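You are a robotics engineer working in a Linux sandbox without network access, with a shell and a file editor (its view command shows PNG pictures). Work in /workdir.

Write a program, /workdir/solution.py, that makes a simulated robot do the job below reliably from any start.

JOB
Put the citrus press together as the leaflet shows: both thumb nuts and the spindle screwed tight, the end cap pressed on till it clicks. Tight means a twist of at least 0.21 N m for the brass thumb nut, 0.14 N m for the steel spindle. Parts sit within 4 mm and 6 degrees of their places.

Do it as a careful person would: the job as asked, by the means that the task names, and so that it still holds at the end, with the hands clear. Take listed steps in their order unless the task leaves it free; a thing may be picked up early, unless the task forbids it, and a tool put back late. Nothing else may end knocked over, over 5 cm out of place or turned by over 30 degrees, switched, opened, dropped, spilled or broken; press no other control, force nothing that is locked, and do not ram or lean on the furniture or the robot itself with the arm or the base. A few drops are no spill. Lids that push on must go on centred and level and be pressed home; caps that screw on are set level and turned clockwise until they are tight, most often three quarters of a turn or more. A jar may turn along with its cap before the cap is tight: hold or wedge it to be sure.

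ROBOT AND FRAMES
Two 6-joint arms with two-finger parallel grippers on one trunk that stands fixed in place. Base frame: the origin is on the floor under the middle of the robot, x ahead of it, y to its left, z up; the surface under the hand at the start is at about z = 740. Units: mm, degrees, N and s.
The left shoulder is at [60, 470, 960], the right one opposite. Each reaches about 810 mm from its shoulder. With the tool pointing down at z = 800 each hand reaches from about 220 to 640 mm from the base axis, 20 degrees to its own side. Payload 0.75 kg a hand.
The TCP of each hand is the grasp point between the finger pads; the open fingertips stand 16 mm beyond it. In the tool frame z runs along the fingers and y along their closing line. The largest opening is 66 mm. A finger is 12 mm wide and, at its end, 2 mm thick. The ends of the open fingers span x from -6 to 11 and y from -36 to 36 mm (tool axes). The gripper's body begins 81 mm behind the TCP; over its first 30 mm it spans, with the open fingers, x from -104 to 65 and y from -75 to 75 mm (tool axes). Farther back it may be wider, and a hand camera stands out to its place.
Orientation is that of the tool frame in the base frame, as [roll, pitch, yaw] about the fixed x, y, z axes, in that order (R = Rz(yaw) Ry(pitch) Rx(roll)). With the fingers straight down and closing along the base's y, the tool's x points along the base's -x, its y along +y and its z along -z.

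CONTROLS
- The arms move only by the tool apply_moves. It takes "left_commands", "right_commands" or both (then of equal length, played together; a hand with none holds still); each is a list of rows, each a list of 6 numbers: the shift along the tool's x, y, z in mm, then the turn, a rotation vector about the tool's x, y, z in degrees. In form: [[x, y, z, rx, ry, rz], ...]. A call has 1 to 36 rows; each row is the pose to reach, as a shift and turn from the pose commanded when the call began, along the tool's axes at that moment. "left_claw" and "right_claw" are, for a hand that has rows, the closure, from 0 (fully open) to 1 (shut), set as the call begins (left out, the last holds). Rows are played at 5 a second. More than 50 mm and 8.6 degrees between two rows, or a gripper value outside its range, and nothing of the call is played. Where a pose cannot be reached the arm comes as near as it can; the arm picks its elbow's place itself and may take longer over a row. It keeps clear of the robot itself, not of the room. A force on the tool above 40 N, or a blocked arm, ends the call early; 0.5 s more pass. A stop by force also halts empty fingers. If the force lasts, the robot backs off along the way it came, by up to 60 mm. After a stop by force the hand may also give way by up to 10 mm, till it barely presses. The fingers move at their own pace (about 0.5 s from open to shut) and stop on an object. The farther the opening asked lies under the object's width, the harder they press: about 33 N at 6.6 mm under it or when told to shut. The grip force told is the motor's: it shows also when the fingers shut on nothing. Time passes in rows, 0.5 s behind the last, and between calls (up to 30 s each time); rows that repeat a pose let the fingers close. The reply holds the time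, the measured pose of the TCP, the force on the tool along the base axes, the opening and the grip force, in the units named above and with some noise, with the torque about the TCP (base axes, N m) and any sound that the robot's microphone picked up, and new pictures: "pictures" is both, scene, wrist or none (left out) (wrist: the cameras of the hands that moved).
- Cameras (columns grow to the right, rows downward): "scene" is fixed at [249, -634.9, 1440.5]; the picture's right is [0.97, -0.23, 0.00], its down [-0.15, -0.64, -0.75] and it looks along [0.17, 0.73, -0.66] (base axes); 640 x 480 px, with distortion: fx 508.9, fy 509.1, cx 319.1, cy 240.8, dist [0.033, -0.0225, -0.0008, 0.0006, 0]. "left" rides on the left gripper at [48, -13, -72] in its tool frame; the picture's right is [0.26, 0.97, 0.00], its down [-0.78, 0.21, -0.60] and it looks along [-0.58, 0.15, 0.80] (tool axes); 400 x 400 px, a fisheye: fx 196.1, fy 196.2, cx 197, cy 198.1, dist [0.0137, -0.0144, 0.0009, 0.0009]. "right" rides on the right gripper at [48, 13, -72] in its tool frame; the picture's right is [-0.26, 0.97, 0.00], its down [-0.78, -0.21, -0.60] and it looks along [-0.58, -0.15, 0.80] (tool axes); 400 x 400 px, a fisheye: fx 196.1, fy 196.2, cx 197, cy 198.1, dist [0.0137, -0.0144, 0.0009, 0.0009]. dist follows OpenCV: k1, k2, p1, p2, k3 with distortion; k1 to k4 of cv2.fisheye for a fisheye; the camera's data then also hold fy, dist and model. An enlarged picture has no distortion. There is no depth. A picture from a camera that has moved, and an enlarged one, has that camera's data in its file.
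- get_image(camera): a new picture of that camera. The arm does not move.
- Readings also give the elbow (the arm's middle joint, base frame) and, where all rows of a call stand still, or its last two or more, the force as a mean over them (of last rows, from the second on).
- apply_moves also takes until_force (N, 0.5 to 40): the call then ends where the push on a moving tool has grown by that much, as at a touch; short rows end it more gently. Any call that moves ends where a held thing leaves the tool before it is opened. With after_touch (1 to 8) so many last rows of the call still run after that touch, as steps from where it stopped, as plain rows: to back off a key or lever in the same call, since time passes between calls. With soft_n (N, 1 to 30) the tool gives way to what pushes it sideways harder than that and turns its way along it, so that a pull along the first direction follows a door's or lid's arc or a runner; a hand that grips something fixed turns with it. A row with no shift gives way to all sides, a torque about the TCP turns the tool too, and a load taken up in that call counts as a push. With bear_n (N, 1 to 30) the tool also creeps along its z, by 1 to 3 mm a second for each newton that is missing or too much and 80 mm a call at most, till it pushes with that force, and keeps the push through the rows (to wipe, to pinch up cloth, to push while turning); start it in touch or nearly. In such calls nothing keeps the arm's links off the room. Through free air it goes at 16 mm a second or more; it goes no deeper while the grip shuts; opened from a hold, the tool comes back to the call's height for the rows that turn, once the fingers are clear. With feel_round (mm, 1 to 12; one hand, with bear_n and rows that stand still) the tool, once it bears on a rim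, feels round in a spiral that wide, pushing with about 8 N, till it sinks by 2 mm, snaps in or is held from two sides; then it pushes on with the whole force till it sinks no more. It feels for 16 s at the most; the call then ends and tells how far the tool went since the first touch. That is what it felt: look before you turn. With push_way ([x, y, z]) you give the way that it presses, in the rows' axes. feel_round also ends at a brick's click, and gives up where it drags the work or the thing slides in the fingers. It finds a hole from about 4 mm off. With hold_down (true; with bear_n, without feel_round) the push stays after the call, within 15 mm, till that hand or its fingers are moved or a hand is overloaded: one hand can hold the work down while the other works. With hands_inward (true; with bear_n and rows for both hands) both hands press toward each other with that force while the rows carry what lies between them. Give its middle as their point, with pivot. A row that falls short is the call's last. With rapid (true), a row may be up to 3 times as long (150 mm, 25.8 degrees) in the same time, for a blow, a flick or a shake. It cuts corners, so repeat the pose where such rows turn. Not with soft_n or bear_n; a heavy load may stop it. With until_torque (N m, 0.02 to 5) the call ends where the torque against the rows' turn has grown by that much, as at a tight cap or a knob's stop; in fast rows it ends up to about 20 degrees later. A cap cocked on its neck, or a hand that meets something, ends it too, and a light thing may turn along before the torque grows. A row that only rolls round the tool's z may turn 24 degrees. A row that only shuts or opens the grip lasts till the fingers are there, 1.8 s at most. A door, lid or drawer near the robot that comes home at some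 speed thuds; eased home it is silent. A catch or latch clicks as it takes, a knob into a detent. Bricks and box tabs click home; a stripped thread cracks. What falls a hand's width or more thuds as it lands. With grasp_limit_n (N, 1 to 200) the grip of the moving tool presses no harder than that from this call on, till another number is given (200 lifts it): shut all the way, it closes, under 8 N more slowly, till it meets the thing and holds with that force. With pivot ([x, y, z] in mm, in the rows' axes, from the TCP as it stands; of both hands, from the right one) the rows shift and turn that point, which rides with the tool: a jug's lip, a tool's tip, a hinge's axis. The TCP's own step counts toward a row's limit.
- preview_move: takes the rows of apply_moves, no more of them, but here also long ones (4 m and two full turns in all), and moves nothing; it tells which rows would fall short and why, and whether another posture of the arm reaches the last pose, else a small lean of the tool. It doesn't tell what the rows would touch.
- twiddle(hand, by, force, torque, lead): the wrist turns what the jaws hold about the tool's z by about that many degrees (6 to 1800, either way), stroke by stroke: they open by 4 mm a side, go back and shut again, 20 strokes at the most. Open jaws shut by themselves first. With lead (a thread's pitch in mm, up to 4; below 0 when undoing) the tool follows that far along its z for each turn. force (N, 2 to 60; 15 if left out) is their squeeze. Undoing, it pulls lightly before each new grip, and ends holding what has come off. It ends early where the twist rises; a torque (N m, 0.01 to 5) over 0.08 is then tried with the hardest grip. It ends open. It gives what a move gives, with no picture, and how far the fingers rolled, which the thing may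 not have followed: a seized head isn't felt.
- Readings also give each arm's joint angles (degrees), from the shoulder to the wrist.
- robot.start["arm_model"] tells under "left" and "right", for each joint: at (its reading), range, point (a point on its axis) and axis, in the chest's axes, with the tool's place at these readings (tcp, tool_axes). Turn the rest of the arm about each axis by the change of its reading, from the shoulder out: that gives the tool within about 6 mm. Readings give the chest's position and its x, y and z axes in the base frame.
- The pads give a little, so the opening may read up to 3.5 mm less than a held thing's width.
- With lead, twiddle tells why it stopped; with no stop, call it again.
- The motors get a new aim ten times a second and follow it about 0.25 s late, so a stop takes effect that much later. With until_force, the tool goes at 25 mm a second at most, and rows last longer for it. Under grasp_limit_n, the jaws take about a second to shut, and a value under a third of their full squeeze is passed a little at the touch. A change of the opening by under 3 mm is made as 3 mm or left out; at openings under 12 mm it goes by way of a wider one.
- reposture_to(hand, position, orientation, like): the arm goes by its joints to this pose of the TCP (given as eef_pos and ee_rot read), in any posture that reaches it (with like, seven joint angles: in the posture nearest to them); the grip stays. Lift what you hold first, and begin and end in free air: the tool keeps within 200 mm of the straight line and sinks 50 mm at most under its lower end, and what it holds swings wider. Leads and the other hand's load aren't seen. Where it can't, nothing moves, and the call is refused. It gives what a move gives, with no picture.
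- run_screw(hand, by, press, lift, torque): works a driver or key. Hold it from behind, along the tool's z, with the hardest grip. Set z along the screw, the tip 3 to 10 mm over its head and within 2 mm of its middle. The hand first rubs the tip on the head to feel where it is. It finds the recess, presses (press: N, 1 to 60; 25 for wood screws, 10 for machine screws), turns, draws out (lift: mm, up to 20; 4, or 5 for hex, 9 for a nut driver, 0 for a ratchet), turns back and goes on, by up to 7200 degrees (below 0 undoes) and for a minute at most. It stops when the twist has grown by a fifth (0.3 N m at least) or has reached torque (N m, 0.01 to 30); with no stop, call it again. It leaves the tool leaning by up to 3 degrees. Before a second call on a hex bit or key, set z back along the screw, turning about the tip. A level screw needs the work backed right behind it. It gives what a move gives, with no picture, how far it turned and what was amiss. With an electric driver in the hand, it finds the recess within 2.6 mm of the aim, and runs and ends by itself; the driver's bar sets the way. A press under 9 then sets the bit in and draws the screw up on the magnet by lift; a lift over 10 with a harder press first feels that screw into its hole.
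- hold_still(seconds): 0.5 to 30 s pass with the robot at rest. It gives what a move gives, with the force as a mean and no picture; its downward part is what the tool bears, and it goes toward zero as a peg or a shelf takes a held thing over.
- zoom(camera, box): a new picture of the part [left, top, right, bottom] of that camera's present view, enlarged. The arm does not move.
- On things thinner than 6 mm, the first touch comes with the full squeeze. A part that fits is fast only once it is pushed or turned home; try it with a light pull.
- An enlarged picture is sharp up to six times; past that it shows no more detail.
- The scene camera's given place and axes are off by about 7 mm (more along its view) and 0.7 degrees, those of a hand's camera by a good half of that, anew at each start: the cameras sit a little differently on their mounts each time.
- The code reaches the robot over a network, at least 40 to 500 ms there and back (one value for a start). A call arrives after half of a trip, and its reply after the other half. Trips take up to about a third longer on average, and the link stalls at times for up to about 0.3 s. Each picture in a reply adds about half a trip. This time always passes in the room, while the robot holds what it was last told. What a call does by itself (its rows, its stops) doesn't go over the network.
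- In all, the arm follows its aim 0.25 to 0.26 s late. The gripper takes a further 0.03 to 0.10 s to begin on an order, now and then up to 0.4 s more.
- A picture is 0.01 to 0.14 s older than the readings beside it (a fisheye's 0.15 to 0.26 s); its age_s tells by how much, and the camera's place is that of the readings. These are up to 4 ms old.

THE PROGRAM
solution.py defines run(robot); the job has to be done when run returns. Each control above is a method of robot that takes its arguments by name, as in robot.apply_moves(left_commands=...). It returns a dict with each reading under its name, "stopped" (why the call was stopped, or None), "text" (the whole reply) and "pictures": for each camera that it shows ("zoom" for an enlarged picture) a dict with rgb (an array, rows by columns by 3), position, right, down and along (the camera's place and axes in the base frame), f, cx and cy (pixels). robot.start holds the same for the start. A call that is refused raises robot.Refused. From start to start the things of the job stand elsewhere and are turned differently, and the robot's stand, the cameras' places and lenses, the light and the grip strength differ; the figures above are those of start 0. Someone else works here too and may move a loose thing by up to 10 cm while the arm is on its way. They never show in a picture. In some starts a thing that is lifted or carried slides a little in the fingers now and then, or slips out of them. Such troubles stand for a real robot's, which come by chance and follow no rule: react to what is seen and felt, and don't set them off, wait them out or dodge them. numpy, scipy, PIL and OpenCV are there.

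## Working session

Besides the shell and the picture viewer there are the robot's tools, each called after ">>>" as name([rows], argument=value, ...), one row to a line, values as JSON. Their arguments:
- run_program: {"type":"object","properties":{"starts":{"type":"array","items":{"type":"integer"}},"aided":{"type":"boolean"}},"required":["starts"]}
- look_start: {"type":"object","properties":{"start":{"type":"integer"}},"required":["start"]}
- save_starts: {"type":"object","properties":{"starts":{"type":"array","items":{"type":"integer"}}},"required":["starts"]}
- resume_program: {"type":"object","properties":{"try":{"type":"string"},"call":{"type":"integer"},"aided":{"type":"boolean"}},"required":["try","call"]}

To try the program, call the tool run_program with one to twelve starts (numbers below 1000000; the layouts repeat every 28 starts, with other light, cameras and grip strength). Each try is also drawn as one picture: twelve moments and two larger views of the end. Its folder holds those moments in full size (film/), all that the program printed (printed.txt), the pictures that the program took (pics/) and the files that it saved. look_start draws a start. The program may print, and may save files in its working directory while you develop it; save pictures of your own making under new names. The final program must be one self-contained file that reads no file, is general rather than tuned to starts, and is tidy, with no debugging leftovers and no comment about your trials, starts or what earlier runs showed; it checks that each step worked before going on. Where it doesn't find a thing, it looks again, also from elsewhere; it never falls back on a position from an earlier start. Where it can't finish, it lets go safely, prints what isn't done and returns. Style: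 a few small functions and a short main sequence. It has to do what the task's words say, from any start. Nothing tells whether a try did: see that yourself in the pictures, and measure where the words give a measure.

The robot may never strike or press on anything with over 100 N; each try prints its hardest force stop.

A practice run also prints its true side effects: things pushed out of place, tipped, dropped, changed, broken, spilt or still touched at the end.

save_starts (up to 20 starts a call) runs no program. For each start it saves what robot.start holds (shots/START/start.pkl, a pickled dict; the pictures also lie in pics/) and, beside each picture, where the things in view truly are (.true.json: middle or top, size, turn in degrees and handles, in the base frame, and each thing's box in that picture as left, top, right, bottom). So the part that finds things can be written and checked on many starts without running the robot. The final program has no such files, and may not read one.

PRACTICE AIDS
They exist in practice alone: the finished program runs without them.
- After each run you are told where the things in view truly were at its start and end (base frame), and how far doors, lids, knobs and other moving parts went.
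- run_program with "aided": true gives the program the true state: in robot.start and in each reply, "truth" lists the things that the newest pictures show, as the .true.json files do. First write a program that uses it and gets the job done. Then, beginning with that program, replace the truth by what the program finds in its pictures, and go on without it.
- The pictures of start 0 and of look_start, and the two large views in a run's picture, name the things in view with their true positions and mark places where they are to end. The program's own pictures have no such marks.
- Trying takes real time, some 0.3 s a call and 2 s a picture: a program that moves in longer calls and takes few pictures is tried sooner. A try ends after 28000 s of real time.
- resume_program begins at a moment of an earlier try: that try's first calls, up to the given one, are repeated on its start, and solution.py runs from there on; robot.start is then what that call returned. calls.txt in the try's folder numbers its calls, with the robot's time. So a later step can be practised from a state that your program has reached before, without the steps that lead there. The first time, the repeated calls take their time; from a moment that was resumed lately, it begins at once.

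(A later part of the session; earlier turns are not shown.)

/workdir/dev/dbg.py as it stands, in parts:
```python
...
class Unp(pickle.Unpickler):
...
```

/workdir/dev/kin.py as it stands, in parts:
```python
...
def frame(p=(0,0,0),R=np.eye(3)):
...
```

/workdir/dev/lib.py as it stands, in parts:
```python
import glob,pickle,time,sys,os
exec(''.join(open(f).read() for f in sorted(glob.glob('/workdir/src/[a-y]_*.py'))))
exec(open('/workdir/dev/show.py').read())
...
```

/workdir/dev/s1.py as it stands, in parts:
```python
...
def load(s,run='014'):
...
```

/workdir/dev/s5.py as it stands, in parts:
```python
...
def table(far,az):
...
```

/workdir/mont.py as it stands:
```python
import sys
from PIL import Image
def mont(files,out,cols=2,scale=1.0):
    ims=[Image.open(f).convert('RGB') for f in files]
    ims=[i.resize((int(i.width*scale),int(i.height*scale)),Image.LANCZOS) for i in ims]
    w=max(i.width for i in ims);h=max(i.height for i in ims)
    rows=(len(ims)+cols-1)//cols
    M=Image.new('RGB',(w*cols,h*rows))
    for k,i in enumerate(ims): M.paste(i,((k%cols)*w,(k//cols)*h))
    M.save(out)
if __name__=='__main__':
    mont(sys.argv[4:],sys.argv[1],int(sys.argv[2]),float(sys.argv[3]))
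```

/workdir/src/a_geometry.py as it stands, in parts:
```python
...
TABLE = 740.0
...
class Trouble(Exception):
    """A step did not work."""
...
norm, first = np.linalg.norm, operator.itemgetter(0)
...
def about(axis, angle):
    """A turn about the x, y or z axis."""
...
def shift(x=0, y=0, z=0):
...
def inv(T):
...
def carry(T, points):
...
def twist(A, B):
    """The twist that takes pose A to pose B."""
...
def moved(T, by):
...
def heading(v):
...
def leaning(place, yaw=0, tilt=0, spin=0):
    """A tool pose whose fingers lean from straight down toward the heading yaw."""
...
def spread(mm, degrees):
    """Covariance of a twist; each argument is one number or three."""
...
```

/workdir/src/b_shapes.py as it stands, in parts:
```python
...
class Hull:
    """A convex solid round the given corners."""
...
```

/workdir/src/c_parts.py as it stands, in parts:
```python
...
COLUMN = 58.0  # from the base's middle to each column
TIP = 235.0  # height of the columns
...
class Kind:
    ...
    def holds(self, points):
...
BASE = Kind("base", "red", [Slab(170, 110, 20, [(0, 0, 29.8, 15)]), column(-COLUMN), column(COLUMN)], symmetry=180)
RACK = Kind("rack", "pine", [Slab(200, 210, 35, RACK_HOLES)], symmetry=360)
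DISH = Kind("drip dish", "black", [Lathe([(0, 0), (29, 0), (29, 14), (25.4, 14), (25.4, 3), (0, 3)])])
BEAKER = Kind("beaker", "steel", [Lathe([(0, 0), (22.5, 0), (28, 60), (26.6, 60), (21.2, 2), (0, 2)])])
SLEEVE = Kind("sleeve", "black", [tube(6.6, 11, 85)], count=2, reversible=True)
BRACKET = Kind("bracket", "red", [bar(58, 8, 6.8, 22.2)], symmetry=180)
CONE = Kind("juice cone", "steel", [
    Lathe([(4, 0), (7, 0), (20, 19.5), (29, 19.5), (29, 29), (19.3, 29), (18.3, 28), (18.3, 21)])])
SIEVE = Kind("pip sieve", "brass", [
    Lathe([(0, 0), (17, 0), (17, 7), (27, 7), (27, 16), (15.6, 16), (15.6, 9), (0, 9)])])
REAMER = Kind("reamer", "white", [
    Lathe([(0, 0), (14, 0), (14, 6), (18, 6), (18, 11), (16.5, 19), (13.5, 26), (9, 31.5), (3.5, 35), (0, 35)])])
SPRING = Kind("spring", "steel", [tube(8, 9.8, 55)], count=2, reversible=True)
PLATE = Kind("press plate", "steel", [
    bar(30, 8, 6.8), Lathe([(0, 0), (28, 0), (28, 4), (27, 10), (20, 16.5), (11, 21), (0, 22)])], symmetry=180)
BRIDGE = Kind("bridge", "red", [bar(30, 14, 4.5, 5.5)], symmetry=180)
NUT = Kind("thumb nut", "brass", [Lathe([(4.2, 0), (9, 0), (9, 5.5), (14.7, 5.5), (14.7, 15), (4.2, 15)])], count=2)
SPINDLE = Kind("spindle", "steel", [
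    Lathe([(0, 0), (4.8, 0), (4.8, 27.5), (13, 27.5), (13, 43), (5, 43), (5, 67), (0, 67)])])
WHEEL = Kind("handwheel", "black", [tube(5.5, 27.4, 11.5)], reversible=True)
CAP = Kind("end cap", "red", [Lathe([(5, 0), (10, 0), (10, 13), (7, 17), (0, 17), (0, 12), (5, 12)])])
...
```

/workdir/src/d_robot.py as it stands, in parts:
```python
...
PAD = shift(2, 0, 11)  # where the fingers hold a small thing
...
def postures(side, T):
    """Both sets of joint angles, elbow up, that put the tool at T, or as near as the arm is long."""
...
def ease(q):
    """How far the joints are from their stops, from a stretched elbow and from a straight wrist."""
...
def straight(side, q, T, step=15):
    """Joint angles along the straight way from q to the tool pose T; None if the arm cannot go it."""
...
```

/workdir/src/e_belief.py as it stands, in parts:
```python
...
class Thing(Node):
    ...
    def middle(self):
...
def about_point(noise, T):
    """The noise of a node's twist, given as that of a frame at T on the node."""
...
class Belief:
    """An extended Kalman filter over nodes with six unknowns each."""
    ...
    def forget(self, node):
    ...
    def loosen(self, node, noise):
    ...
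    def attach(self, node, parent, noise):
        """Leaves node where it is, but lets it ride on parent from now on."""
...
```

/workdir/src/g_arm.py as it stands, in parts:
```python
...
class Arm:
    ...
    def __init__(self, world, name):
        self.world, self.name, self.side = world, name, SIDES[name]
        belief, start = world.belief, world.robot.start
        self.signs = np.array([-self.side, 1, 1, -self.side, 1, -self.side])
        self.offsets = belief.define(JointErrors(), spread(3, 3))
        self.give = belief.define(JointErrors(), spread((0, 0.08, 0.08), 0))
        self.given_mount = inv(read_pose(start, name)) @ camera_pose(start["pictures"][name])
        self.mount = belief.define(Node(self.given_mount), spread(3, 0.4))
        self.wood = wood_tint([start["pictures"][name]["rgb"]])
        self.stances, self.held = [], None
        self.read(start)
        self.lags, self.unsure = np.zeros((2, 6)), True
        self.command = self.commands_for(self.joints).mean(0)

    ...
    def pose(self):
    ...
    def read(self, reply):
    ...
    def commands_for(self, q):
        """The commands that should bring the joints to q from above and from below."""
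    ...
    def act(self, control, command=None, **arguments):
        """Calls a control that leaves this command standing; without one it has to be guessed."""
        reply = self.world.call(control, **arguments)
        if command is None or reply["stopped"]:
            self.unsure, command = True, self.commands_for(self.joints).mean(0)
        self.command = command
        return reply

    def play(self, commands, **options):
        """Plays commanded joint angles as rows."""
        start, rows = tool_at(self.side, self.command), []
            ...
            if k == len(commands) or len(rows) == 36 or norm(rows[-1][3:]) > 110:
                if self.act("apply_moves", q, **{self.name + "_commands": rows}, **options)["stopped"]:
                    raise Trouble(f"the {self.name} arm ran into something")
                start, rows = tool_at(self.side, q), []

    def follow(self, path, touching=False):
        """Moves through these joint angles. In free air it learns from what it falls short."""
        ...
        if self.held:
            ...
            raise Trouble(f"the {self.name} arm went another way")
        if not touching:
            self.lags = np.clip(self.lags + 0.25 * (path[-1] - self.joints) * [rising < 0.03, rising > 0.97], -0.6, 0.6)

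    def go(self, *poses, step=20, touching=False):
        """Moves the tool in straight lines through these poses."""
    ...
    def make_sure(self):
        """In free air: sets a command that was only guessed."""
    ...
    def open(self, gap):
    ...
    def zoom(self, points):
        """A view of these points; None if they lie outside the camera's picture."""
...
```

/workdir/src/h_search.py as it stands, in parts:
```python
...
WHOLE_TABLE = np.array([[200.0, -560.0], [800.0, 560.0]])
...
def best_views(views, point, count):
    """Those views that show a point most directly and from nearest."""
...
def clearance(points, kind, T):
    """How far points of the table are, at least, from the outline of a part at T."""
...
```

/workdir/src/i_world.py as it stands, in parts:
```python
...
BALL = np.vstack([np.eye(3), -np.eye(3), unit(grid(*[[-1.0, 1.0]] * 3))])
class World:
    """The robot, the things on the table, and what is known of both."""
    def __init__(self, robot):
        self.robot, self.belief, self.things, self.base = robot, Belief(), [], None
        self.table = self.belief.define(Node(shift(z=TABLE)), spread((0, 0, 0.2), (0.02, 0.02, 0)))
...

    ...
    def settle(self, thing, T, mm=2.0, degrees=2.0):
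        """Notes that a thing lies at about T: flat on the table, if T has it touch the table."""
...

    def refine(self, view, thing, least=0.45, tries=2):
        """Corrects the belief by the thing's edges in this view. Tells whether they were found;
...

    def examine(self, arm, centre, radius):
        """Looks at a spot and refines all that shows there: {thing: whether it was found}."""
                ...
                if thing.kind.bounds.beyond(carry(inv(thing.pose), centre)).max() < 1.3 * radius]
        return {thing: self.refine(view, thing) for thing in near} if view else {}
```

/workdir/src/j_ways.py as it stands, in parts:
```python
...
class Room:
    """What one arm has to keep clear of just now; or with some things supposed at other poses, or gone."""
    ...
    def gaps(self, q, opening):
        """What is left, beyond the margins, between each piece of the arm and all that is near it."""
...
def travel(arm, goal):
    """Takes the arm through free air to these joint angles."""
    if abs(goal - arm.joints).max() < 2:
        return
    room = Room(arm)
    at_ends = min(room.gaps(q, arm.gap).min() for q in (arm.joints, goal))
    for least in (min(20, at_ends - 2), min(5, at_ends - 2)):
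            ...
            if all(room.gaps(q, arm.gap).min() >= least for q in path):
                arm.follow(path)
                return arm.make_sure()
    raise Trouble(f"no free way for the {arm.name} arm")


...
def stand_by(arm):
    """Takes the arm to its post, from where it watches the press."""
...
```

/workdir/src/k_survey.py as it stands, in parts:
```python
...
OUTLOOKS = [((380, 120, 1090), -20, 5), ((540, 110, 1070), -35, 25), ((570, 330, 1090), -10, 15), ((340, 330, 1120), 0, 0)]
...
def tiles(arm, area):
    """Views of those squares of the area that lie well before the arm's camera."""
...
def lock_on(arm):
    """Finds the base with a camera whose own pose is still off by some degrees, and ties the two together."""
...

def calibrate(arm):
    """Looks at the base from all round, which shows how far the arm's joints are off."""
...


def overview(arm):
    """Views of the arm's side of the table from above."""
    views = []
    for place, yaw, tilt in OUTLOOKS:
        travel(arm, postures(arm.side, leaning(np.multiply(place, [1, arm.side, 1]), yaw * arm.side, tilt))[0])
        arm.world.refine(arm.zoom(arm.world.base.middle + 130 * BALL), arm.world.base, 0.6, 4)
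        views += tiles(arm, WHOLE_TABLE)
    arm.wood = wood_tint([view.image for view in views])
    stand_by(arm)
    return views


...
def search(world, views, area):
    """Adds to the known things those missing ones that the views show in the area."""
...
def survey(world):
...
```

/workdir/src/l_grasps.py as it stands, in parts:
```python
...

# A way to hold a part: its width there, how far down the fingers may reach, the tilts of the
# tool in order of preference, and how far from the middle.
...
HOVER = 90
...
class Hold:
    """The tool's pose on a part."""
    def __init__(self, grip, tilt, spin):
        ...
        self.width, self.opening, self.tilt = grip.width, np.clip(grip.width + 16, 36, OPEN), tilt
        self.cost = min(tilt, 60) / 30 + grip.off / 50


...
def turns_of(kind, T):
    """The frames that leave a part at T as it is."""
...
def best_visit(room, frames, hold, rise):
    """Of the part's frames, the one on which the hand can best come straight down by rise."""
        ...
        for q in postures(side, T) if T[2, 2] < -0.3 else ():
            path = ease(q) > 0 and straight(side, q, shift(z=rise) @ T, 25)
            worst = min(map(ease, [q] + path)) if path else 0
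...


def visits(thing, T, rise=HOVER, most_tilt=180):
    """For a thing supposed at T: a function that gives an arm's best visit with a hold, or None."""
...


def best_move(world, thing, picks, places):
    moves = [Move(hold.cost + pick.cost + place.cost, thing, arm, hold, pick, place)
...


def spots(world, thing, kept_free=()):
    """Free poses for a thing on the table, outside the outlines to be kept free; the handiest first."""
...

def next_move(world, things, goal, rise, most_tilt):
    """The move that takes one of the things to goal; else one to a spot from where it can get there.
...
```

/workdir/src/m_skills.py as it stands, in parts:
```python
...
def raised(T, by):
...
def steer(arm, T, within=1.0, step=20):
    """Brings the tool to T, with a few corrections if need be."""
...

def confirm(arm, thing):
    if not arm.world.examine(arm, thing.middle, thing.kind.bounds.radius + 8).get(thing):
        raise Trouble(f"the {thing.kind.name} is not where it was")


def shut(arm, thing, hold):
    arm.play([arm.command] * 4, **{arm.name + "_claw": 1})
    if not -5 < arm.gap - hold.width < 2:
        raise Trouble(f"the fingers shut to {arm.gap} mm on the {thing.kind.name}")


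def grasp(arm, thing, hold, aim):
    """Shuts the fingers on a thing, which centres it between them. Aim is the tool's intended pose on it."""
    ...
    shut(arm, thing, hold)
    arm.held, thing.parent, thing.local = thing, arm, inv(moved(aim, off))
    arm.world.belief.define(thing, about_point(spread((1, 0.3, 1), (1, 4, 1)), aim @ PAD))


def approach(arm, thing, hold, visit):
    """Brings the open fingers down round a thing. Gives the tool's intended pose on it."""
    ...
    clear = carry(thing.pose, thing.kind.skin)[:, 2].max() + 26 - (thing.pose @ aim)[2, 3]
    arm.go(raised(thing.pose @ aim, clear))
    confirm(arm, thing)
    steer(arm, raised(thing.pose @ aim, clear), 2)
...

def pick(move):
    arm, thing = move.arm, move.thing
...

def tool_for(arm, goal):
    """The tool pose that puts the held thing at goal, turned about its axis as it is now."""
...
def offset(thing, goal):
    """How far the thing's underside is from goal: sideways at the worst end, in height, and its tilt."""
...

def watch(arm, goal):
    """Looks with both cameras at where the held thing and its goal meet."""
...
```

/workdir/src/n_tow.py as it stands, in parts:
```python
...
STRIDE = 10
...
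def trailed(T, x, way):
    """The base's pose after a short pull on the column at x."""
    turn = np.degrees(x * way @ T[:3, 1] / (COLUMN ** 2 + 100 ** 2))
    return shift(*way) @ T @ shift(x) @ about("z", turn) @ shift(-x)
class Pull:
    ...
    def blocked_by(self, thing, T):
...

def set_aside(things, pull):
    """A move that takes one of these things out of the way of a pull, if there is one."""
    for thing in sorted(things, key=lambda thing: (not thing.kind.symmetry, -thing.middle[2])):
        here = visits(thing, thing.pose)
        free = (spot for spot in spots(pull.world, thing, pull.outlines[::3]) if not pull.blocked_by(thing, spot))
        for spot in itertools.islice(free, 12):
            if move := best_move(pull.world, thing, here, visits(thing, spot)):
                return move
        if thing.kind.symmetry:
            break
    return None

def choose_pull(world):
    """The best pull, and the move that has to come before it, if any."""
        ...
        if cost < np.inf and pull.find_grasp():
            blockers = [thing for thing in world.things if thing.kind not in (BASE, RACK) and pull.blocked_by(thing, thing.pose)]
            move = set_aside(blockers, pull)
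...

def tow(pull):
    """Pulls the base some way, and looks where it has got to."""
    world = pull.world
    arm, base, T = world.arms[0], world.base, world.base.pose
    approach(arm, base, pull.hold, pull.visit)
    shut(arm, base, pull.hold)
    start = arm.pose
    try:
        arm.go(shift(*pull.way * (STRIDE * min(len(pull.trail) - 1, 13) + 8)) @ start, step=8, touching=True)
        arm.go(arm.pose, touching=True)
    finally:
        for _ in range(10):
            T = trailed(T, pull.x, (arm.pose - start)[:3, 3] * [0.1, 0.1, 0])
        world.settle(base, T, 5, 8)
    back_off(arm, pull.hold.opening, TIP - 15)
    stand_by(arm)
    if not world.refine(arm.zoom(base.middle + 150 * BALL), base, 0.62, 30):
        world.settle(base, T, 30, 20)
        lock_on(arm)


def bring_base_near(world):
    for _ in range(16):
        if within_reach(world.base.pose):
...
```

```bash
cd /workdir; cat runs/019_start19/dbg.txt; python3 mont.py /tmp/m.png 4 0.8 runs/019_start19/pics/*zoom*.png
```

```text
   0.0 #0 [619.5, -4.0, 802.0] [-174.4, 58.3, 155.7] [-1.9, 2.9, 2.9] [-0.02, -0.06, -0.07] 36.0 0.1 None
   0.0 #0 [622.1, -1.1, 801.3] [-174.8, 58.4, 156.0] [-4.5, 5.9, 4.2] [-0.1, 0.1, -0.15] 6.5 32.3 None
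   0.0 #0 [607.9, 15.0, 794.8] [-174.1, 58.2, 156.9] [11.3, -7.8, 0.0] [-0.09, -0.08, 0.02] 7.3 31.8 None
   0.0 #0 [591.9, 34.0, 790.0] [-174.8, 57.7, 157.1] [11.9, -5.4, 0.0] [-0.14, -0.03, 0.01] 7.9 31.7 None
   0.0 #0 [574.3, 52.2, 786.7] [-174.9, 57.4, 157.7] [11.9, -4.8, -0.3] [-0.05, 0.0, 0.06] 8.5 32.1 None
   0.0 #0 [554.8, 68.5, 784.3] [-175.3, 57.1, 157.8] [12.7, -4.4, -1.7] [-0.07, 0.04, 0.03] 9.3 32.2 None
   0.0 #0 [534.5, 82.1, 783.5] [-175.7, 56.9, 157.6] [11.7, -3.7, -2.8] [0.03, 0.0, 0.06] 9.3 32.1 None
   0.0 #0 [514.0, 93.5, 783.3] [-175.8, 56.8, 157.6] [10.8, -2.8, -2.3] [0.06, 0.06, 0.03] 9.3 31.8 None
```

View /tmp/m.png

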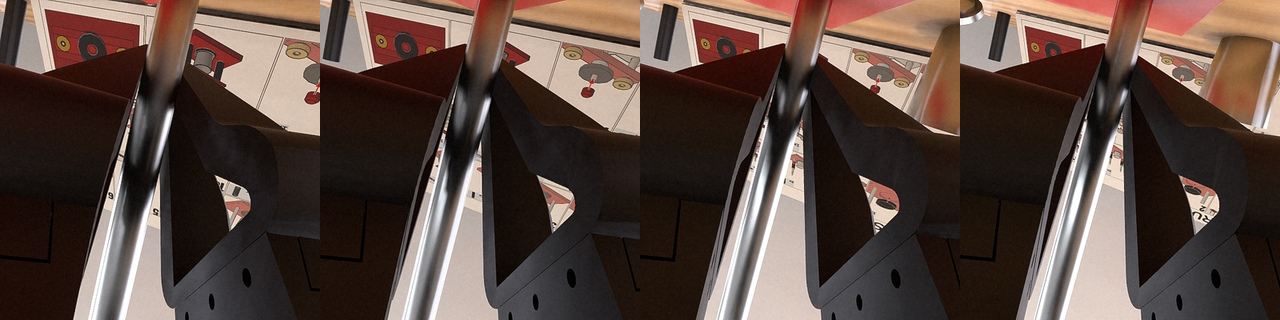

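```bash
cd /workdir
python3 - <<'E'
def sub(p,a,b,n=1):
    p='/workdir/src/'+p;s=open(p).read();assert a in s,(p,a);open(p,'w').write(s.replace(a,b) if n==0 else s.replace(a,b,n))
def cut(p,a,b,new):
    p='/workdir/src/'+p;s=open(p).read();i=s.index(a);j=s.index(b,i) if b else len(s);open(p,'w').write(s[:i]+new+s[j:])
# arm
sub('g_arm.py',"self.stances, self.held = [], None","self.stances, self.held, self.way_out = [], None, None")
sub('g_arm.py','''            self.unsure, command = True, self.commands_for(self.joints).mean(0)
''','''            reset = "now the measured one" in (reply["stopped"] or "")
            self.unsure, command = True, self.reading if reset else self.commands_for(self.joints).mean(0)
''')
sub('g_arm.py','''                if self.act("apply_moves", q, **{self.name + "_commands": rows}, **options)["stopped"]:
                    raise Trouble(f"the {self.name} arm ran into something")''','''                if why := self.act("apply_moves", q, **{self.name + "_commands": rows}, **options)["stopped"]:
                    raise Trouble(why)''')
sub('g_arm.py','''        if not touching:
            self.lags''','''        if self.unsure and not touching:
            self.command = self.command + self.joints - path[-1]
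        elif not touching:
            self.lags''')
sub('j_ways.py','''                arm.follow(path)
                return arm.make_sure()''','''                arm.way_out = None
                arm.follow(path)
                arm.way_out = arm.pose
                return arm.make_sure()''')
sub('j_ways.py','''    if abs(goal - arm.joints).max() < 2:
        return
''','''    if abs(goal - arm.joints).max() < 2:
        arm.way_out = arm.pose
        return None
''')
# world
sub('i_world.py','''    def refine(self''','''    def lose(self, thing):
        self.things.remove(thing)
        self.belief.forget(thing)

    def mistrust(self, thing):
        """Allows for a thing having been nudged on the table, or having slid in the fingers."""
        if thing.parent is self.table:
            self.settle(thing, thing.pose, 4, 5)
        elif thing.parent in self.arms:
            self.belief.loosen(thing, about_point(spread((4, 0.5, 4), (2, 18, 2)), inv(thing.local) @ PAD))
        else:
            self.belief.loosen(thing, spread(2, 3))

    def loose(self):
        return [thing for thing in self.things if thing.parent is self.table and thing.kind not in (BASE, RACK)]

    def refine(self''')
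sub('i_world.py','def examine(self, arm, centre, radius):','def examine(self, arm, centre, radius, tries=2):')
sub('i_world.py','self.refine(view, thing) for thing in near','self.refine(view, thing, tries=tries) for thing in near')
# survey
cut('k_survey.py','def overview(arm):','    arm.wood =','''def overview(arm):
    """Views of the arm's side of the table from above, from somewhat other places each time."""
    world, views = arm.world, []
    aside = about("z", 137 * world.rounds)[:3, 0] * 35 * bool(world.rounds)
    for place, yaw, tilt in OUTLOOKS:
        T = leaning((place + aside) * [1, arm.side, 1], yaw * arm.side, tilt)
        with contextlib.suppress(Trouble):
            travel(arm, postures(arm.side, T)[0])
        world.refine(arm.zoom(world.base.middle + 130 * BALL), world.base, 0.6, 4)
        views += tiles(arm, WHOLE_TABLE)
''')
sub('i_world.py','self.robot, self.belief, self.things, self.base = robot, Belief(), [], None','self.robot, self.belief, self.things, self.base, self.rounds = robot, Belief(), [], None, 0')
s=open('/workdir/src/k_survey.py').read().rstrip()+'''


def look_round(world):
    """Checks that the loose things still are where they were, and searches for those that are not."""
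    world.rounds += 1
    views = [view for arm in world.arms for view in overview(arm)]
    for thing in world.loose():
        world.settle(thing, thing.pose, 1, 1)
        if sum(bool(world.refine(view, thing, 0.5)) for view in best_views(views, thing.middle, 5)) < 2:
            world.lose(thing)
    search(world, views, WHOLE_TABLE)


''';open('/workdir/src/k_survey.py','w').write(s)
# grasps
cut('l_grasps.py','# A way to hold','GRIPS =','''# A way to hold a part: its width there, how far down the fingers may reach, the tilts of the tool,
# how far from the middle, and by how much more the tool tilts on its way out of the press.
Grip = namedtuple("Grip", "width low tilts off swing", defaults=[0, 0])
''')
cut('l_grasps.py','GRIPS =','HOVER','''GRIPS = {DISH: [Grip(58, 6.5, (0, 25, 35, 45)), Grip(58, 6.5, (45,), swing=30)],
         BEAKER: [Grip(56, 46, (0, 25, 35, 50)), Grip(56, 46, (50,), swing=28)],
         SLEEVE: [Grip(22, 60, (0, 35, 55, 62))], CONE: [Grip(58, 21, (0, 25, 35, 45))],
         BRACKET: [Grip(58, 1.5, (0,)), Grip(58, 1.5, (25, 33), 35), Grip(58, 1.5, (25, 33), 48)],
         SIEVE: [Grip(54, 8.5, (0, 25, 35, 45))], REAMER: [Grip(36, 7.5, (0, 25, 35, 45))],
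         SPRING: [Grip(19.6, 36, (0, 35, 55))], PLATE: [Grip(56, 1.5, (0, 25, 35))],
         BRIDGE: [Grip(30, 2.5, (0, 25, 40)), Grip(30, 2.5, (0, 25), 30)],
         NUT: [Grip(29.4, 6, (0, 25, 38))], SPINDLE: [Grip(26, 29, (0, 25, 40, 55, 90, 125))],
         WHEEL: [Grip(54.8, 2, (0, 25, 35))], CAP: [Grip(20, 2.5, (0, 25, 35, 50))],
         BASE: [Grip(9, 35, (50, 60, 72), -24)]}
''')
sub('l_grasps.py','''        self.cost = min(tilt, 60) / 30 + grip.off / 50''','''        self.swing, self.cost = grip.swing, min(tilt, 60) / 30 + grip.off / 50 + grip.swing / 60''')
sub('l_grasps.py','''            path = ease(q) > 0 and straight(side, q, shift(z=rise) @ T, 25)''','''            top = shift(z=rise) @ T @ about("y", hold.swing * np.sign(T[2, 0]) * (rise > HOVER))
            path = ease(q) > 0 and straight(side, q, top, 25)''')
cut('l_grasps.py','def visits(','def best_move','''def visits(world, thing, T, most_tilt=180):
    """For a thing supposed at T: a function that gives an arm's best visit with a hold, or None."""
    room, frames = functools.cache(lambda arm: Room(arm, {thing: T})), turns_of(thing.kind, T)
    in_press = clearance(T[:2, 3], BASE, world.base.pose) < 0
    rise = max(TABLE + TIP + 25 - T[2, 3], 35) if in_press else HOVER
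    return functools.cache(lambda arm, hold: hold.tilt <= most_tilt and best_visit(room(arm), frames, hold, rise))


''')
cut('l_grasps.py','def next_move(',None,'''def move_aside(world, thing, free):
    """A move that takes a thing to one of the first of these spots, if there is one."""
    here = visits(world, thing, thing.pose)
    moves = (best_move(world, thing, here, visits(world, thing, spot)) for spot in itertools.islice(free, 15))
    return next(filter(None, moves), None) if best_move(world, thing, here, here) else None


def next_move(world, things, goal, most_tilt):
    """The move that takes one of the things to goal; else one to a spot from where it can get there;
    else one that makes room. Tells whether it is the first of these."""
    ends = [(thing, visits(world, thing, thing.pose), visits(world, thing, goal, most_tilt)) for thing in things]
    if direct := [move for end in ends if (move := best_move(world, *end))]:
        return min(direct, key=first), True
    relays = []
    for thing, here, there in ends:
        for spot in spots(world, thing)[:40] if best_move(world, thing, here, here) else ():
            between = visits(world, thing, spot)
            second = len(relays) < 3 and best_move(world, thing, between, there)
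            if move := second and best_move(world, thing, here, between):
                relays.append((move.cost + second.cost, move))
    if relays:
        return min(relays, key=first)[1], False
    thing, here, there = ends[0]
    crowded = goal[:3, 3] if best_move(world, thing, here, here) else thing.middle
    for other in sorted(set(world.loose()) - {thing}, key=lambda other: norm(other.middle - crowded))[:4]:
        if move := move_aside(world, other, (T for T in spots(world, other) if norm((T[:3, 3] - crowded)[:2]) > 200)):
            return move, False
    raise Trouble(f"the {thing.kind.name} cannot be got to its place")


''')
# skills
cut('m_skills.py','def confirm(','def shut(','''def confirm(arm, thing):
    for tries in (2, 16):
        if arm.world.examine(arm, thing.middle, thing.kind.bounds.radius + 8 + tries, tries).get(thing):
            return
        arm.world.mistrust(thing)
    raise Trouble(f"the {thing.kind.name} is not where it was")


''')
sub('m_skills.py',"    arm.held, thing.parent, thing.local = thing, arm, inv(moved(aim, off))","    arm.held, arm.hold, thing.parent, thing.local = thing, hold, arm, inv(moved(aim, off))")
sub('g_arm.py',"self.stances, self.held, self.way_out = [], None, None","self.stances, self.held, self.hold, self.way_out = [], None, None, None")
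cut('m_skills.py','def pick(','def tool_for','''def lift_out(arm, first_rise=15):
    """Takes the hand straight up a little, then back the way that it came down."""
    arm.go(raised(arm.pose, first_rise), step=6)
    if arm.way_out is not None and arm.way_out[2, 3] > arm.pose[2, 3] + 5:
        arm.go(arm.way_out)


def pick(move):
    arm, thing = move.arm, move.thing
    grasp(arm, thing, move.hold, approach(arm, thing, move.hold, move.pick))
    lift_out(arm)
    confirm(arm, thing)


''')
sub('m_skills.py','''    arm.go(raised(thing.pose @ aim, clear))
''','''    clear = min(clear, arm.pose[2, 3] - (thing.pose @ aim)[2, 3])
    arm.way_out = raised(thing.pose @ aim, arm.pose[2, 3] - (thing.pose @ aim)[2, 3])
    arm.go(raised(thing.pose @ aim, clear))
''')
cut('m_skills.py','def watch(',None,'''def watch(arm):
    """Looks with both cameras at the underside of the held thing, and at what lies round it."""
    world, thing = arm.world, arm.held
    ends, radius = ((-COLUMN, COLUMN), 32) if thing.kind.symmetry else ((0,), max(thing.kind.radius + 10, 30))
    found = [world.examine(each, carry(thing.pose, (x, 0, 5)), radius).get(thing)
             for each in (arm.other, arm) for x in ends]
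    if not any(found):
        confirm(arm, thing)


def align(arm, goal, within):
    for _ in range(4):
        sideways, height, tilt = offset(arm.held, goal)
        if sideways < within and abs(height) < 2.5 and tilt < 1.5:
            return
        arm.go(tool_for(arm, goal), step=12)


def let_go(arm):
    """Opens the fingers and takes them out."""
    arm.held = None
    arm.open(arm.hold.opening)
    lift_out(arm, 25)


def put_down(arm, visit):
    """Carries the held thing to a spot on the table."""
    thing, spot = arm.held, visit.frame
    travel(arm, visit.above)
    confirm(arm, thing)
    arm.go(tool_for(arm, raised(spot, 12)))
    confirm(arm, thing)
    steer(arm, tool_for(arm, raised(spot, 6)), 2, step=8)
    arm.go(tool_for(arm, raised(spot, -3)), step=3, touching=True)
    arm.world.settle(thing, spot, 3, 3)
    let_go(arm)
    confirm(arm, thing)
    stand_by(arm)


def set_down(move):
    pick(move)
    put_down(move.arm, move.place)


''')
sub('m_skills.py','''def shut(arm, thing, hold):
''','''def shut(arm, thing, hold):
    arm.hold = hold
''')
sub('m_skills.py',"arm.held, arm.hold, thing.parent, thing.local = thing, hold, arm,","arm.held, thing.parent, thing.local = thing, arm,")
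# tow
sub('n_tow.py','100 ** 2','76 ** 2')
cut('n_tow.py','def set_aside(','def choose_pull','''def set_aside(things, pull):
    """A move that takes one of these things out of the way of a pull, if there is one."""
    for thing in sorted(things, key=lambda thing: (not thing.kind.symmetry, -thing.middle[2])):
        free = (spot for spot in spots(pull.world, thing, pull.outlines[::3]) if not pull.blocked_by(thing, spot))
        if (move := move_aside(pull.world, thing, free)) or thing.kind.symmetry:
            return move
    return None


''')
sub('n_tow.py',"[thing for thing in world.things if thing.kind not in (BASE, RACK) and pull.blocked_by(thing, thing.pose)]","[thing for thing in world.loose() if pull.blocked_by(thing, thing.pose)]")
cut('n_tow.py','def tow(','def bring_base_near','''def tow(pull):
    """Pulls the base some way, and looks where it has got to."""
    world = pull.world
    arm, base, T = world.arms[0], world.base, world.base.pose
    approach(arm, base, pull.hold, pull.visit)
    shut(arm, base, pull.hold)
    start, lead, out = arm.pose, 5 * pull.way, arm.way_out
    try:
        for far in np.linspace(0, STRIDE * min(len(pull.trail), 11), 6)[1:]:
            before, aim = arm.pose, shift(*pull.way * far) @ start
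            arm.go(shift(*lead) @ aim, step=6, touching=True)
            lead = np.clip(lead + 0.7 * (aim - arm.pose)[:3, 3], -30, 30)
            T = trailed(T, pull.x, (arm.pose - before)[:3, 3] * [0.88, 0.88, 0])
            arm.way_out = shift(*(arm.pose - start)[:2, 3]) @ out
        arm.go(arm.pose, touching=True)
    finally:
        world.settle(base, T, 6, 8)
    let_go(arm)
    stand_by(arm)
    find_base(world)


''')
sub('k_survey.py','def calibrate(arm):','''def find_base(world):
    """Looks with both cameras where the base is."""
    for arm in world.arms:
        if not world.refine(arm.zoom(world.base.middle + 150 * BALL), world.base, 0.58, 30):
            world.settle(world.base, world.base.pose, 30, 20)
            lock_on(arm)


def calibrate(arm):''')
E
cat > src/o_fitting.py <<'E'
# ---------------------------------------------------------------- fitting the parts

# A part's place in the press: how far toward a column, the height of its underside,
# and the heights at which it may catch on its way down.
Place = namedtuple("Place", "kind x seat gates")
DOWN_A_COLUMN = (TIP, 206.5)


def frame_at(world, place, height):
    return world.base.pose @ shift(place.x, 0, height)


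def fetch(world, place, height, most_tilt=180):
    """Gets the part into a hand, above its place. Gives that arm."""
    for _ in range(6):
        things = [thing for thing in world.loose() if thing.kind is place.kind]
        if not things:
            raise Trouble(f"the {place.kind.name} was not found")
        move, final = next_move(world, things, frame_at(world, place, height), most_tilt)
        if final:
            pick(move)
            travel(move.arm, move.place.above)
            watch(move.arm)
            return move.arm
        set_down(move)
    raise Trouble(f"the {place.kind.name} did not get to its place")


def wiggle(arm, goal, radius):
    """Rubs the held thing round in a spiral, out and in again."""
    turns = np.arange(1, 25)
    radii = radius * np.minimum(np.minimum(turns / 12, 1), (24 - turns) / 3)
    arm.go(*[tool_for(arm, goal @ shift(r * np.cos(a), r * np.sin(a)) @ about("z", r * np.sin(0.37 * a)))
             for r, a in zip(radii, turns * np.pi / 4)], step=8, touching=True)


def pass_gate(arm, place, gate):
    """Lowers the held thing past a height where it may catch."""
    thing, at = arm.held, functools.partial(frame_at, arm.world, place)
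    threaded, deep = gate != place.gates[0], max(gate - 7, place.seat - 2)
    arm.go(tool_for(arm, at(gate + 7)), step=12, touching=threaded)
    for attempt in range(4):
        watch(arm)
        align(arm, at(gate + 4), 1)
        arm.go(tool_for(arm, at(deep)), step=3, touching=True)
        if offset(thing, at(gate))[1] > -2.5:
            wiggle(arm, at(deep), 2 + attempt / 2)
        watch(arm)
        if offset(thing, at(gate))[1] < -2.5:
            return
        arm.go(tool_for(arm, at(gate + 7)), step=3, touching=True)
    raise Trouble(f"the {thing.kind.name} does not go in")


def inspect(world, thing, place):
    """Checks with both cameras that a part sits in its place."""
    for tries in (2, 16):
        world.mistrust(thing)
        found = [world.examine(arm, thing.middle, thing.kind.bounds.radius + 12, tries).get(thing) for arm in world.arms]
        sideways, height, tilt = offset(thing, frame_at(world, place, place.seat))
        if any(found) and sideways < 3.5 and abs(height) < 3 and tilt < 5:
            return
    world.belief.attach(thing, world.table, spread(1, 1))
    raise Trouble(f"the {thing.kind.name} does not sit in its place")


def release(arm, place):
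    """Leaves the held part in the press, and checks how it sits."""
    world, thing = arm.world, arm.held
    world.belief.attach(thing, world.base, spread(1, 1.5))
    let_go(arm)
    stand_by(arm)
    inspect(world, thing, place)


def put_in(world, place):
    arm = fetch(world, place, place.seat)
    for gate in place.gates:
        pass_gate(arm, place, gate)
    if offset(arm.held, frame_at(world, place, place.seat))[1] > 12:
        arm.go(tool_for(arm, frame_at(world, place, place.seat + 6)), step=12, touching=True)
    arm.go(tool_for(arm, frame_at(world, place, place.seat - 3)), step=3, touching=True)
    watch(arm)
    release(arm, place)


E
cat > src/q_main.py <<'E'
# ---------------------------------------------------------------- the job

STEPS = [(put_in, Place(DISH, 0, 15, (20,))),
         (put_in, Place(BEAKER, 0, 18, (29,))),
         (put_in, Place(SLEEVE, -COLUMN, 20, DOWN_A_COLUMN)),
         (put_in, Place(SLEEVE, COLUMN, 20, DOWN_A_COLUMN)),
         (put_in, Place(BRACKET, 0, 105, DOWN_A_COLUMN)),
         (put_in, Place(CONE, 0, 93.5, (108,))),
         (put_in, Place(SIEVE, 0, 115.5, (122.5,))),
         (put_in, Place(REAMER, 0, 125.5, (131.5,))),
         (put_in, Place(SPRING, -COLUMN, 113, DOWN_A_COLUMN)),
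         (put_in, Place(SPRING, COLUMN, 113, DOWN_A_COLUMN)),
         (put_in, Place(PLATE, 0, 168, DOWN_A_COLUMN)),
         (put_in, Place(BRIDGE, 0, 206.5, (TIP,)))]


def get_clear(arm):
    """After trouble: takes the hand out of where it is, and puts down what it still holds."""
    world, thing = arm.world, arm.held
    if thing and arm.gap < arm.hold.width / 2:
        world.lose(thing)
        thing = arm.held = None
    if not thing and arm.hold:
        arm.open(arm.hold.opening)
    if arm.way_out is None or norm(twist(arm.pose, arm.way_out)) > 10:
        with contextlib.suppress(Trouble):
            lift_out(arm)
    if thing:
        options = (visits(world, thing, spot)(arm, arm.hold) for spot in spots(world, thing)[:60])
        if (visit := next(filter(None, options), None)) is None:
            raise Trouble(f"there is no place to put the {thing.kind.name} down")
        put_down(arm, visit)
    stand_by(arm)


def persist(world, task, *arguments):
    """Does a task; after trouble it clears the hands, looks round and tries again."""
    for attempt in range(7):
        try:
            if attempt:
                for arm in world.arms:
                    get_clear(arm)
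                find_base(world)
                look_round(world)
            return task(world, *arguments)
        except Trouble as trouble:
            print("Trouble:", trouble)
    raise Trouble("too many tries")


def run(robot):
    world, left = World(robot), list(STEPS)
    try:
        survey(world)
        persist(world, bring_base_near)
        while left:
            persist(world, *left[0])
            del left[0]
        print("The press is put together.")
    except Trouble as trouble:
        print(f"Given up ({trouble}). Not done:", ", ".join(place.kind.name for _, place in left))
E
cat > dev/s3.py <<'E'
# offline: plans the tow and all moves on the surveyed layouts
exec(open('/workdir/dev/s1.py').read().split("if __name__")[0])
def surveyed(s):
    f=f'/tmp/w{s}.pkl'
    if not os.path.exists(f):
        w,views=load(s);search(w,views,WHOLE_TABLE);pickle.dump((w,0,0),open(f,'wb'))
    w=Unp(open(f,'rb')).load()[0];w.tabletop=Hull(np.vstack([carry(t.pose,t.kind.skin)[:,:2] for t in w.things]));return w
def set_down(move):
    print('   aside',move.thing.kind.name,move.arm.name[0],move.thing.middle[:2].round(),move.place.frame[:2,3],'%.1f'%move.cost,move.hold.tilt);move.arm.world.settle(move.thing,move.place.frame)
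def tow(p):
    T=p.trail[min(len(p.trail)-1,10)];print('   tow',p.x,round(heading(p.way)),len(p.trail),p.hold.tilt,'->',T[:2,3].round(),round(heading(T[:2,0])));p.world.settle(p.world.base,T)
STEPS = [(DISH, 0, 15), (BEAKER, 0, 18), (SLEEVE, -COLUMN, 20), (SLEEVE, COLUMN, 20), (BRACKET, 0, 105), (CONE, 0, 93.5), (SIEVE, 0, 115.5), (REAMER, 0, 125.5), (SPRING, -COLUMN, 113),(SPRING, COLUMN, 113), (PLATE, 0, 168), (BRIDGE, 0, 206.5), (NUT, -COLUMN, 220.5),(NUT, COLUMN, 220.5),(SPINDLE,0,215), (WHEEL, 0, 236),(CAP,0,248)]
def plan_all(w):
    t0=time.time();out=[]
    try:
        bring_base_near(w);print('   %.0f s'%(time.time()-t0))
        for k,x,z in STEPS:
            goal=w.base.pose@shift(x,0,z)
            for _ in range(6):
                m,final=next_move(w,[t for t in w.loose() if t.kind is k],goal,0 if k is NUT else 180)
                out.append('%s%s:%s%d(%.1f)'%('' if final else '>',m.thing.kind.name.split()[-1][:4],m.arm.name[0],m.hold.tilt,m.cost))
                if final: break
                w.settle(m.thing,m.place.frame)
            else: raise Trouble('loop '+k.name)
            w.settle(m.thing,goal@shift(z=-22*(k is SPINDLE)));w.belief.attach(m.thing,w.base,spread(1,1))
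    except Trouble as e: print('TROUBLE',e)
    print(' '.join(out),'%.0f s'%(time.time()-t0),flush=True)
if __name__=='__main__':
  for s in map(int,sys.argv[1:]):
    w=surveyed(s);print('==',s,w.base.middle.round());plan_all(w)
E
(python3 dev/s3.py 3 4 5 8 > /tmp/a.txt 2>&1 &) ; timeout 560 python3 dev/s3.py 10 11 17 19; sleep 20; cat /tmp/a.txt
```

```text
== 10 [561.  54. 858.]
TROUBLE the base cannot be pulled within reach
 4 s
== 11 [611. -78. 857.]
TROUBLE the base cannot be pulled within reach
 0 s
== 17 [479.  68. 857.]
TROUBLE the base cannot be pulled within reach
 8 s
== 19 [546. -35. 857.]
TROUBLE the base cannot be pulled within reach
 2 s
== 3 [603. 124. 858.]
TROUBLE the base cannot be pulled within reach
 5 s
== 4 [565. -75. 858.]
TROUBLE the base cannot be pulled within reach
 1 s
== 5 [480. -46. 857.]
TROUBLE the base cannot be pulled within reach
 3 s
== 8 [464.   0. 858.]
TROUBLE the base cannot be pulled within reach
 6 s
```

```bash
cd /workdir; cat > dev/s4.py <<'E'
exec(open('/workdir/dev/s3.py').read().split("if __name__=='__main__':\n  for s in map(int,sys.argv[1:]):\n    w=surveyed")[0])
w=surveyed(19);arm=w.arms[0];base=w.base
room=Room(arm,{t:None for t in w.things if t is not base})
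way=about('z',144)[:3,0]
for low in (28,35,45,60):
 for off in (-16,-24):
  for tilt in (50,60,66,72):
   for spin in (0,180):
    h=Hold(Grip(9,low,(),off),tilt,spin);F=shift(*carry(base.pose,(-58,0,0)))@about('z',-36);T=F@h.pose
    o=[]
    for q in postures(1,T):
        g=room.gaps(q,36);o.append((round(ease(q)),round(g.min())))
    print(low,off,tilt,spin,o[0][1],[x[0] for x in o],bool(best_visit(room,[F@about('z',a) for a in (-30,-15,0,15,30)],h,220)),end=' | ')
  print()
E
python3 dev/s4.py
```

```text
28 -16 50 0 -14 [10, 10] False | 28 -16 50 180 -10 [10, 10] False | 28 -16 60 0 2 [10, 10] True | 28 -16 60 180 -8 [10, 10] False | 28 -16 66 0 6 [9, 9] True | 28 -16 66 180 -24 [9, 9] False | 28 -16 72 0 -4 [8, 8] False | 28 -16 72 180 -38 [7, 7] False | 
28 -24 50 0 -20 [8, 8] False | 28 -24 50 180 -13 [8, 8] False | 28 -24 60 0 -3 [9, 9] False | 28 -24 60 180 -8 [8, 8] False | 28 -24 66 0 5 [8, 8] True | 28 -24 66 180 -24 [7, 7] False | 28 -24 72 0 -4 [6, 6] False | 28 -24 72 180 -38 [6, 6] False | 
35 -16 50 0 -15 [11, 11] False | 35 -16 50 180 -10 [11, 11] False | 35 -16 60 0 3 [11, 11] True | 35 -16 60 180 -1 [11, 11] False | 35 -16 66 0 7 [10, 10] True | 35 -16 66 180 -17 [10, 10] False | 35 -16 72 0 3 [9, 9] True | 35 -16 72 180 -31 [8, 8] False | 
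35 -24 50 0 -19 [9, 9] False | 35 -24 50 180 -14 [9, 9] False | 35 -24 60 0 -2 [10, 10] False | 35 -24 60 180 -4 [9, 9] False | 35 -24 66 0 7 [9, 9] True | 35 -24 66 180 -17 [8, 8] False | 35 -24 72 0 2 [7, 7] True | 35 -24 72 180 -31 [7, 7] False | 
45 -16 50 0 -15 [12, 12] False | 45 -16 50 180 -10 [12, 12] False | 45 -16 60 0 3 [13, 13] True | 45 -16 60 180 1 [12, 12] True | 45 -16 66 0 7 [12, 12] True | 45 -16 66 180 -7 [11, 11] False | 45 -16 72 0 7 [10, 10] True | 45 -16 72 180 -21 [9, 9] False | 
45 -24 50 0 -19 [10, 10] False | 45 -24 50 180 -14 [10, 10] False | 45 -24 60 0 -3 [11, 11] False | 45 -24 60 180 -4 [11, 11] False | 45 -24 66 0 7 [10, 10] True | 45 -24 66 180 -7 [10, 10] False | 45 -24 72 0 5 [9, 9] True | 45 -24 72 180 -21 [8, 8] False | 
60 -16 50 0 -13 [14, 14] False | 60 -16 50 180 -10 [14, 14] False | 60 -16 60 0 3 [14, 14] True | 60 -16 60 180 1 [14, 14] True | 60 -16 66 0 7 [14, 14] True | 60 -16 66 180 7 [13, 13] True | 60 -16 72 0 7 [12, 12] True | 60 -16 72 180 -6 [11, 11] False | 
60 -24 50 0 -18 [12, 12] False | 60 -24 50 180 -14 [12, 12] False | 60 -24 60 0 -2 [13, 13] False | 60 -24 60 180 -4 [13, 13] False | 60 -24 66 0 7 [12, 12] True | 60 -24 66 180 4 [12, 12] True | 60 -24 72 0 7 [11, 11] True | 60 -24 72 180 -6 [10, 10] False | 
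```

```bash
cd /workdir; cat > dev/ed.py <<'E'
def sub(p,a,b,n=1):
    p='/workdir/src/'+p;s=open(p).read();assert a in s,(p,a);open(p,'w').write(s.replace(a,b) if n==0 else s.replace(a,b,n))
def cut(p,a,b,new):
    p='/workdir/src/'+p;s=open(p).read();i=s.index(a);j=s.index(b,i) if b else len(s);open(p,'w').write(s[:i]+new+s[j:])
E
python3 - <<'E'
exec(open('/workdir/dev/ed.py').read())
sub('l_grasps.py','BASE: [Grip(9, 35, (50, 60, 72), -24)]','BASE: [Grip(9, 46, (66, 72), -22), Grip(9, 60, (66,), -22)]')
E
(python3 dev/s3.py 3 4 5 8 > /tmp/a.txt 2>&1 &) ; timeout 560 python3 dev/s3.py 10 11 17 19; sleep 20; cat /tmp/a.txt
```

```text
== 10 [561.  54. 858.]
   aside press plate l [395. 268.] [345. -60.] 5.5 25
   aside bracket l [476. 229.] [435. 270.] 3.4 0
   aside end cap l [361.  97.] [255. 150.] 2.4 0
   aside thumb nut l [417.  64.] [270.  60.] 1.9 0
   tow 58.0 150 21 66 -> [471.  95.] 160
   tow -58.0 148 10 66 -> [393. 134.] 169
   20 s
TROUBLE loop drip dish
>spri:r0(1.8) >cap:l0(2.8) >nut:l0(1.7) >ream:r35(3.0) >beak:l25(2.1) >brid:l25(4.9) 69 s
== 11 [611. -78. 857.]
TROUBLE the base cannot be pulled within reach
 0 s
== 17 [479.  68. 857.]
   aside bridge l [310. 333.] [420. 405.] 2.2 0
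   aside bracket l [459. 265.] [345. 300.] 3.4 0
   aside end cap l [387. 191.] [480. 330.] 2.2 0
   tow 58.0 136 14 72 -> [427. 141.] 111
   tow -58.0 -172 5 66 -> [402. 139.] 97
   13 s
TROUBLE loop juice cone
dish:l45(5.7) beak:l50(4.1) slee:r62(3.2) >slee:r55(3.8) slee:l62(3.0) brac:l33(6.1) >spri:l55(3.6) >spin:r90(4.4) >spin:r125(4.2) >spin:r125(4.1) >spin:r125(4.1) >spin:r125(4.1) 49 s
== 19 [546. -35. 857.]
   aside bridge l [305. 100.] [315.   0.] 3.0 0
   aside bracket l [512. 200.] [525. 225.] 3.9 0
   aside end cap r [395. -11.] [ 270. -135.] 3.2 0
   aside thumb nut l [424.  99.] [270. 210.] 1.7 0
   tow -58.0 124 30 66 -> [499.  15.] -2
   tow -58.0 134 19 66 -> [425.  67.] -22
   tow 58.0 112 10 66 -> [387. 124.] 5
   21 s
dish:l45(5.2) beak:l50(4.3) slee:r55(3.3) slee:r55(4.6) brac:l33(6.3) cone:r45(9.3) siev:r45(5.9) ream:r45(4.8) spri:l0(2.0) spri:r55(3.2) plat:l0(2.3) brid:l0(2.0) nut:l0(1.7) >nut:l25(2.7) nut:l0(1.4) >spin:r90(3.3) spin:r55(3.1) hand:l35(3.8) cap:r50(4.0) 65 s
== 3 [603. 124. 858.]
   aside sleeve l [386.  65.] [315.  30.] 0.8 0
   aside spring l [450.  86.] [525. 240.] 1.0 0
   aside spindle l [455.  22.] [413.69  -8.69] 5.8 90
   aside end cap l [374. 170.] [405. 255.] 2.2 0
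   aside handwheel l [442. 205.] [600. 255.] 4.0 0
   tow -58.0 168 22 66 -> [509. 131.] 4
   tow 58.0 173 11 66 -> [411. 134.] 13
   22 s
TROUBLE loop drip dish
>spin:l90(7.8) >cap:l0(2.8) >slee:l35(2.1) >spri:l0(0.7) >brid:l25(5.9) >spin:l90(5.6) 48 s
== 4 [565. -75. 858.]
   aside press plate l [389. 234.] [285. -60.] 4.4 0
   aside bracket l [480. 218.] [615. 240.] 5.2 25
   aside spring l [545.  21.] [270. 105.] 2.4 35
   aside end cap l [371. 127.] [330. 135.] 2.2 0
   aside thumb nut l [438.  92.] [285.  60.] 1.9 0
   tow -58.0 103 37 66 -> [538. -11.] -25
   tow -58.0 105 26 66 -> [499.  68.] -48
   tow -58.0 117 15 66 -> [447. 152.] -55
   aside bridge l [294. 254.] [510. 255.] 2.5 0
   tow -58.0 161 5 72 -> [415. 170.] -47
   20 s
TROUBLE loop drip dish
>cap:l25(4.2) >hand:r35(5.0) >spri:r35(2.2) >nut:r25(2.8) >beak:l35(3.0) >nut:r0(2.3) 68 s
== 5 [480. -46. 857.]
   aside press plate l [392. 190.] [ 285. -135.] 5.4 25
   aside bracket l [520. 143.] [540. 180.] 4.9 0
   aside end cap l [460. 288.] [330. 120.] 2.2 0
   aside thumb nut l [379.  28.] [345.  60.] 1.9 0
   tow 58.0 109 23 66 -> [455.  49.] 100
   tow 58.0 113 13 66 -> [422. 143.] 106
   tow -58.0 148 3 66 -> [409. 154.] 102
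   18 s
TROUBLE loop drip dish
>cap:r25(4.1) >nut:l25(3.4) >brac:l25(5.4) >hand:r25(4.5) >hand:r35(4.7) >hand:r35(4.7) 55 s
== 8 [464.   0. 858.]
   aside press plate l [353. 199.] [555. 180.] 4.1 0
   aside bridge l [283. 242.] [330. 300.] 2.5 0
   aside end cap l [364.  45.] [240. 105.] 2.6 0
   tow 58.0 141 18 72 -> [407.  69.] 116
   tow 58.0 141 8 66 -> [361. 118.] 125
   14 s
TROUBLE loop drip dish
>plat:l25(5.4) >brac:l25(6.4) >plat:l25(6.3) >plat:l25(6.3) >plat:l25(6.3) >plat:l25(6.3) 32 s
```

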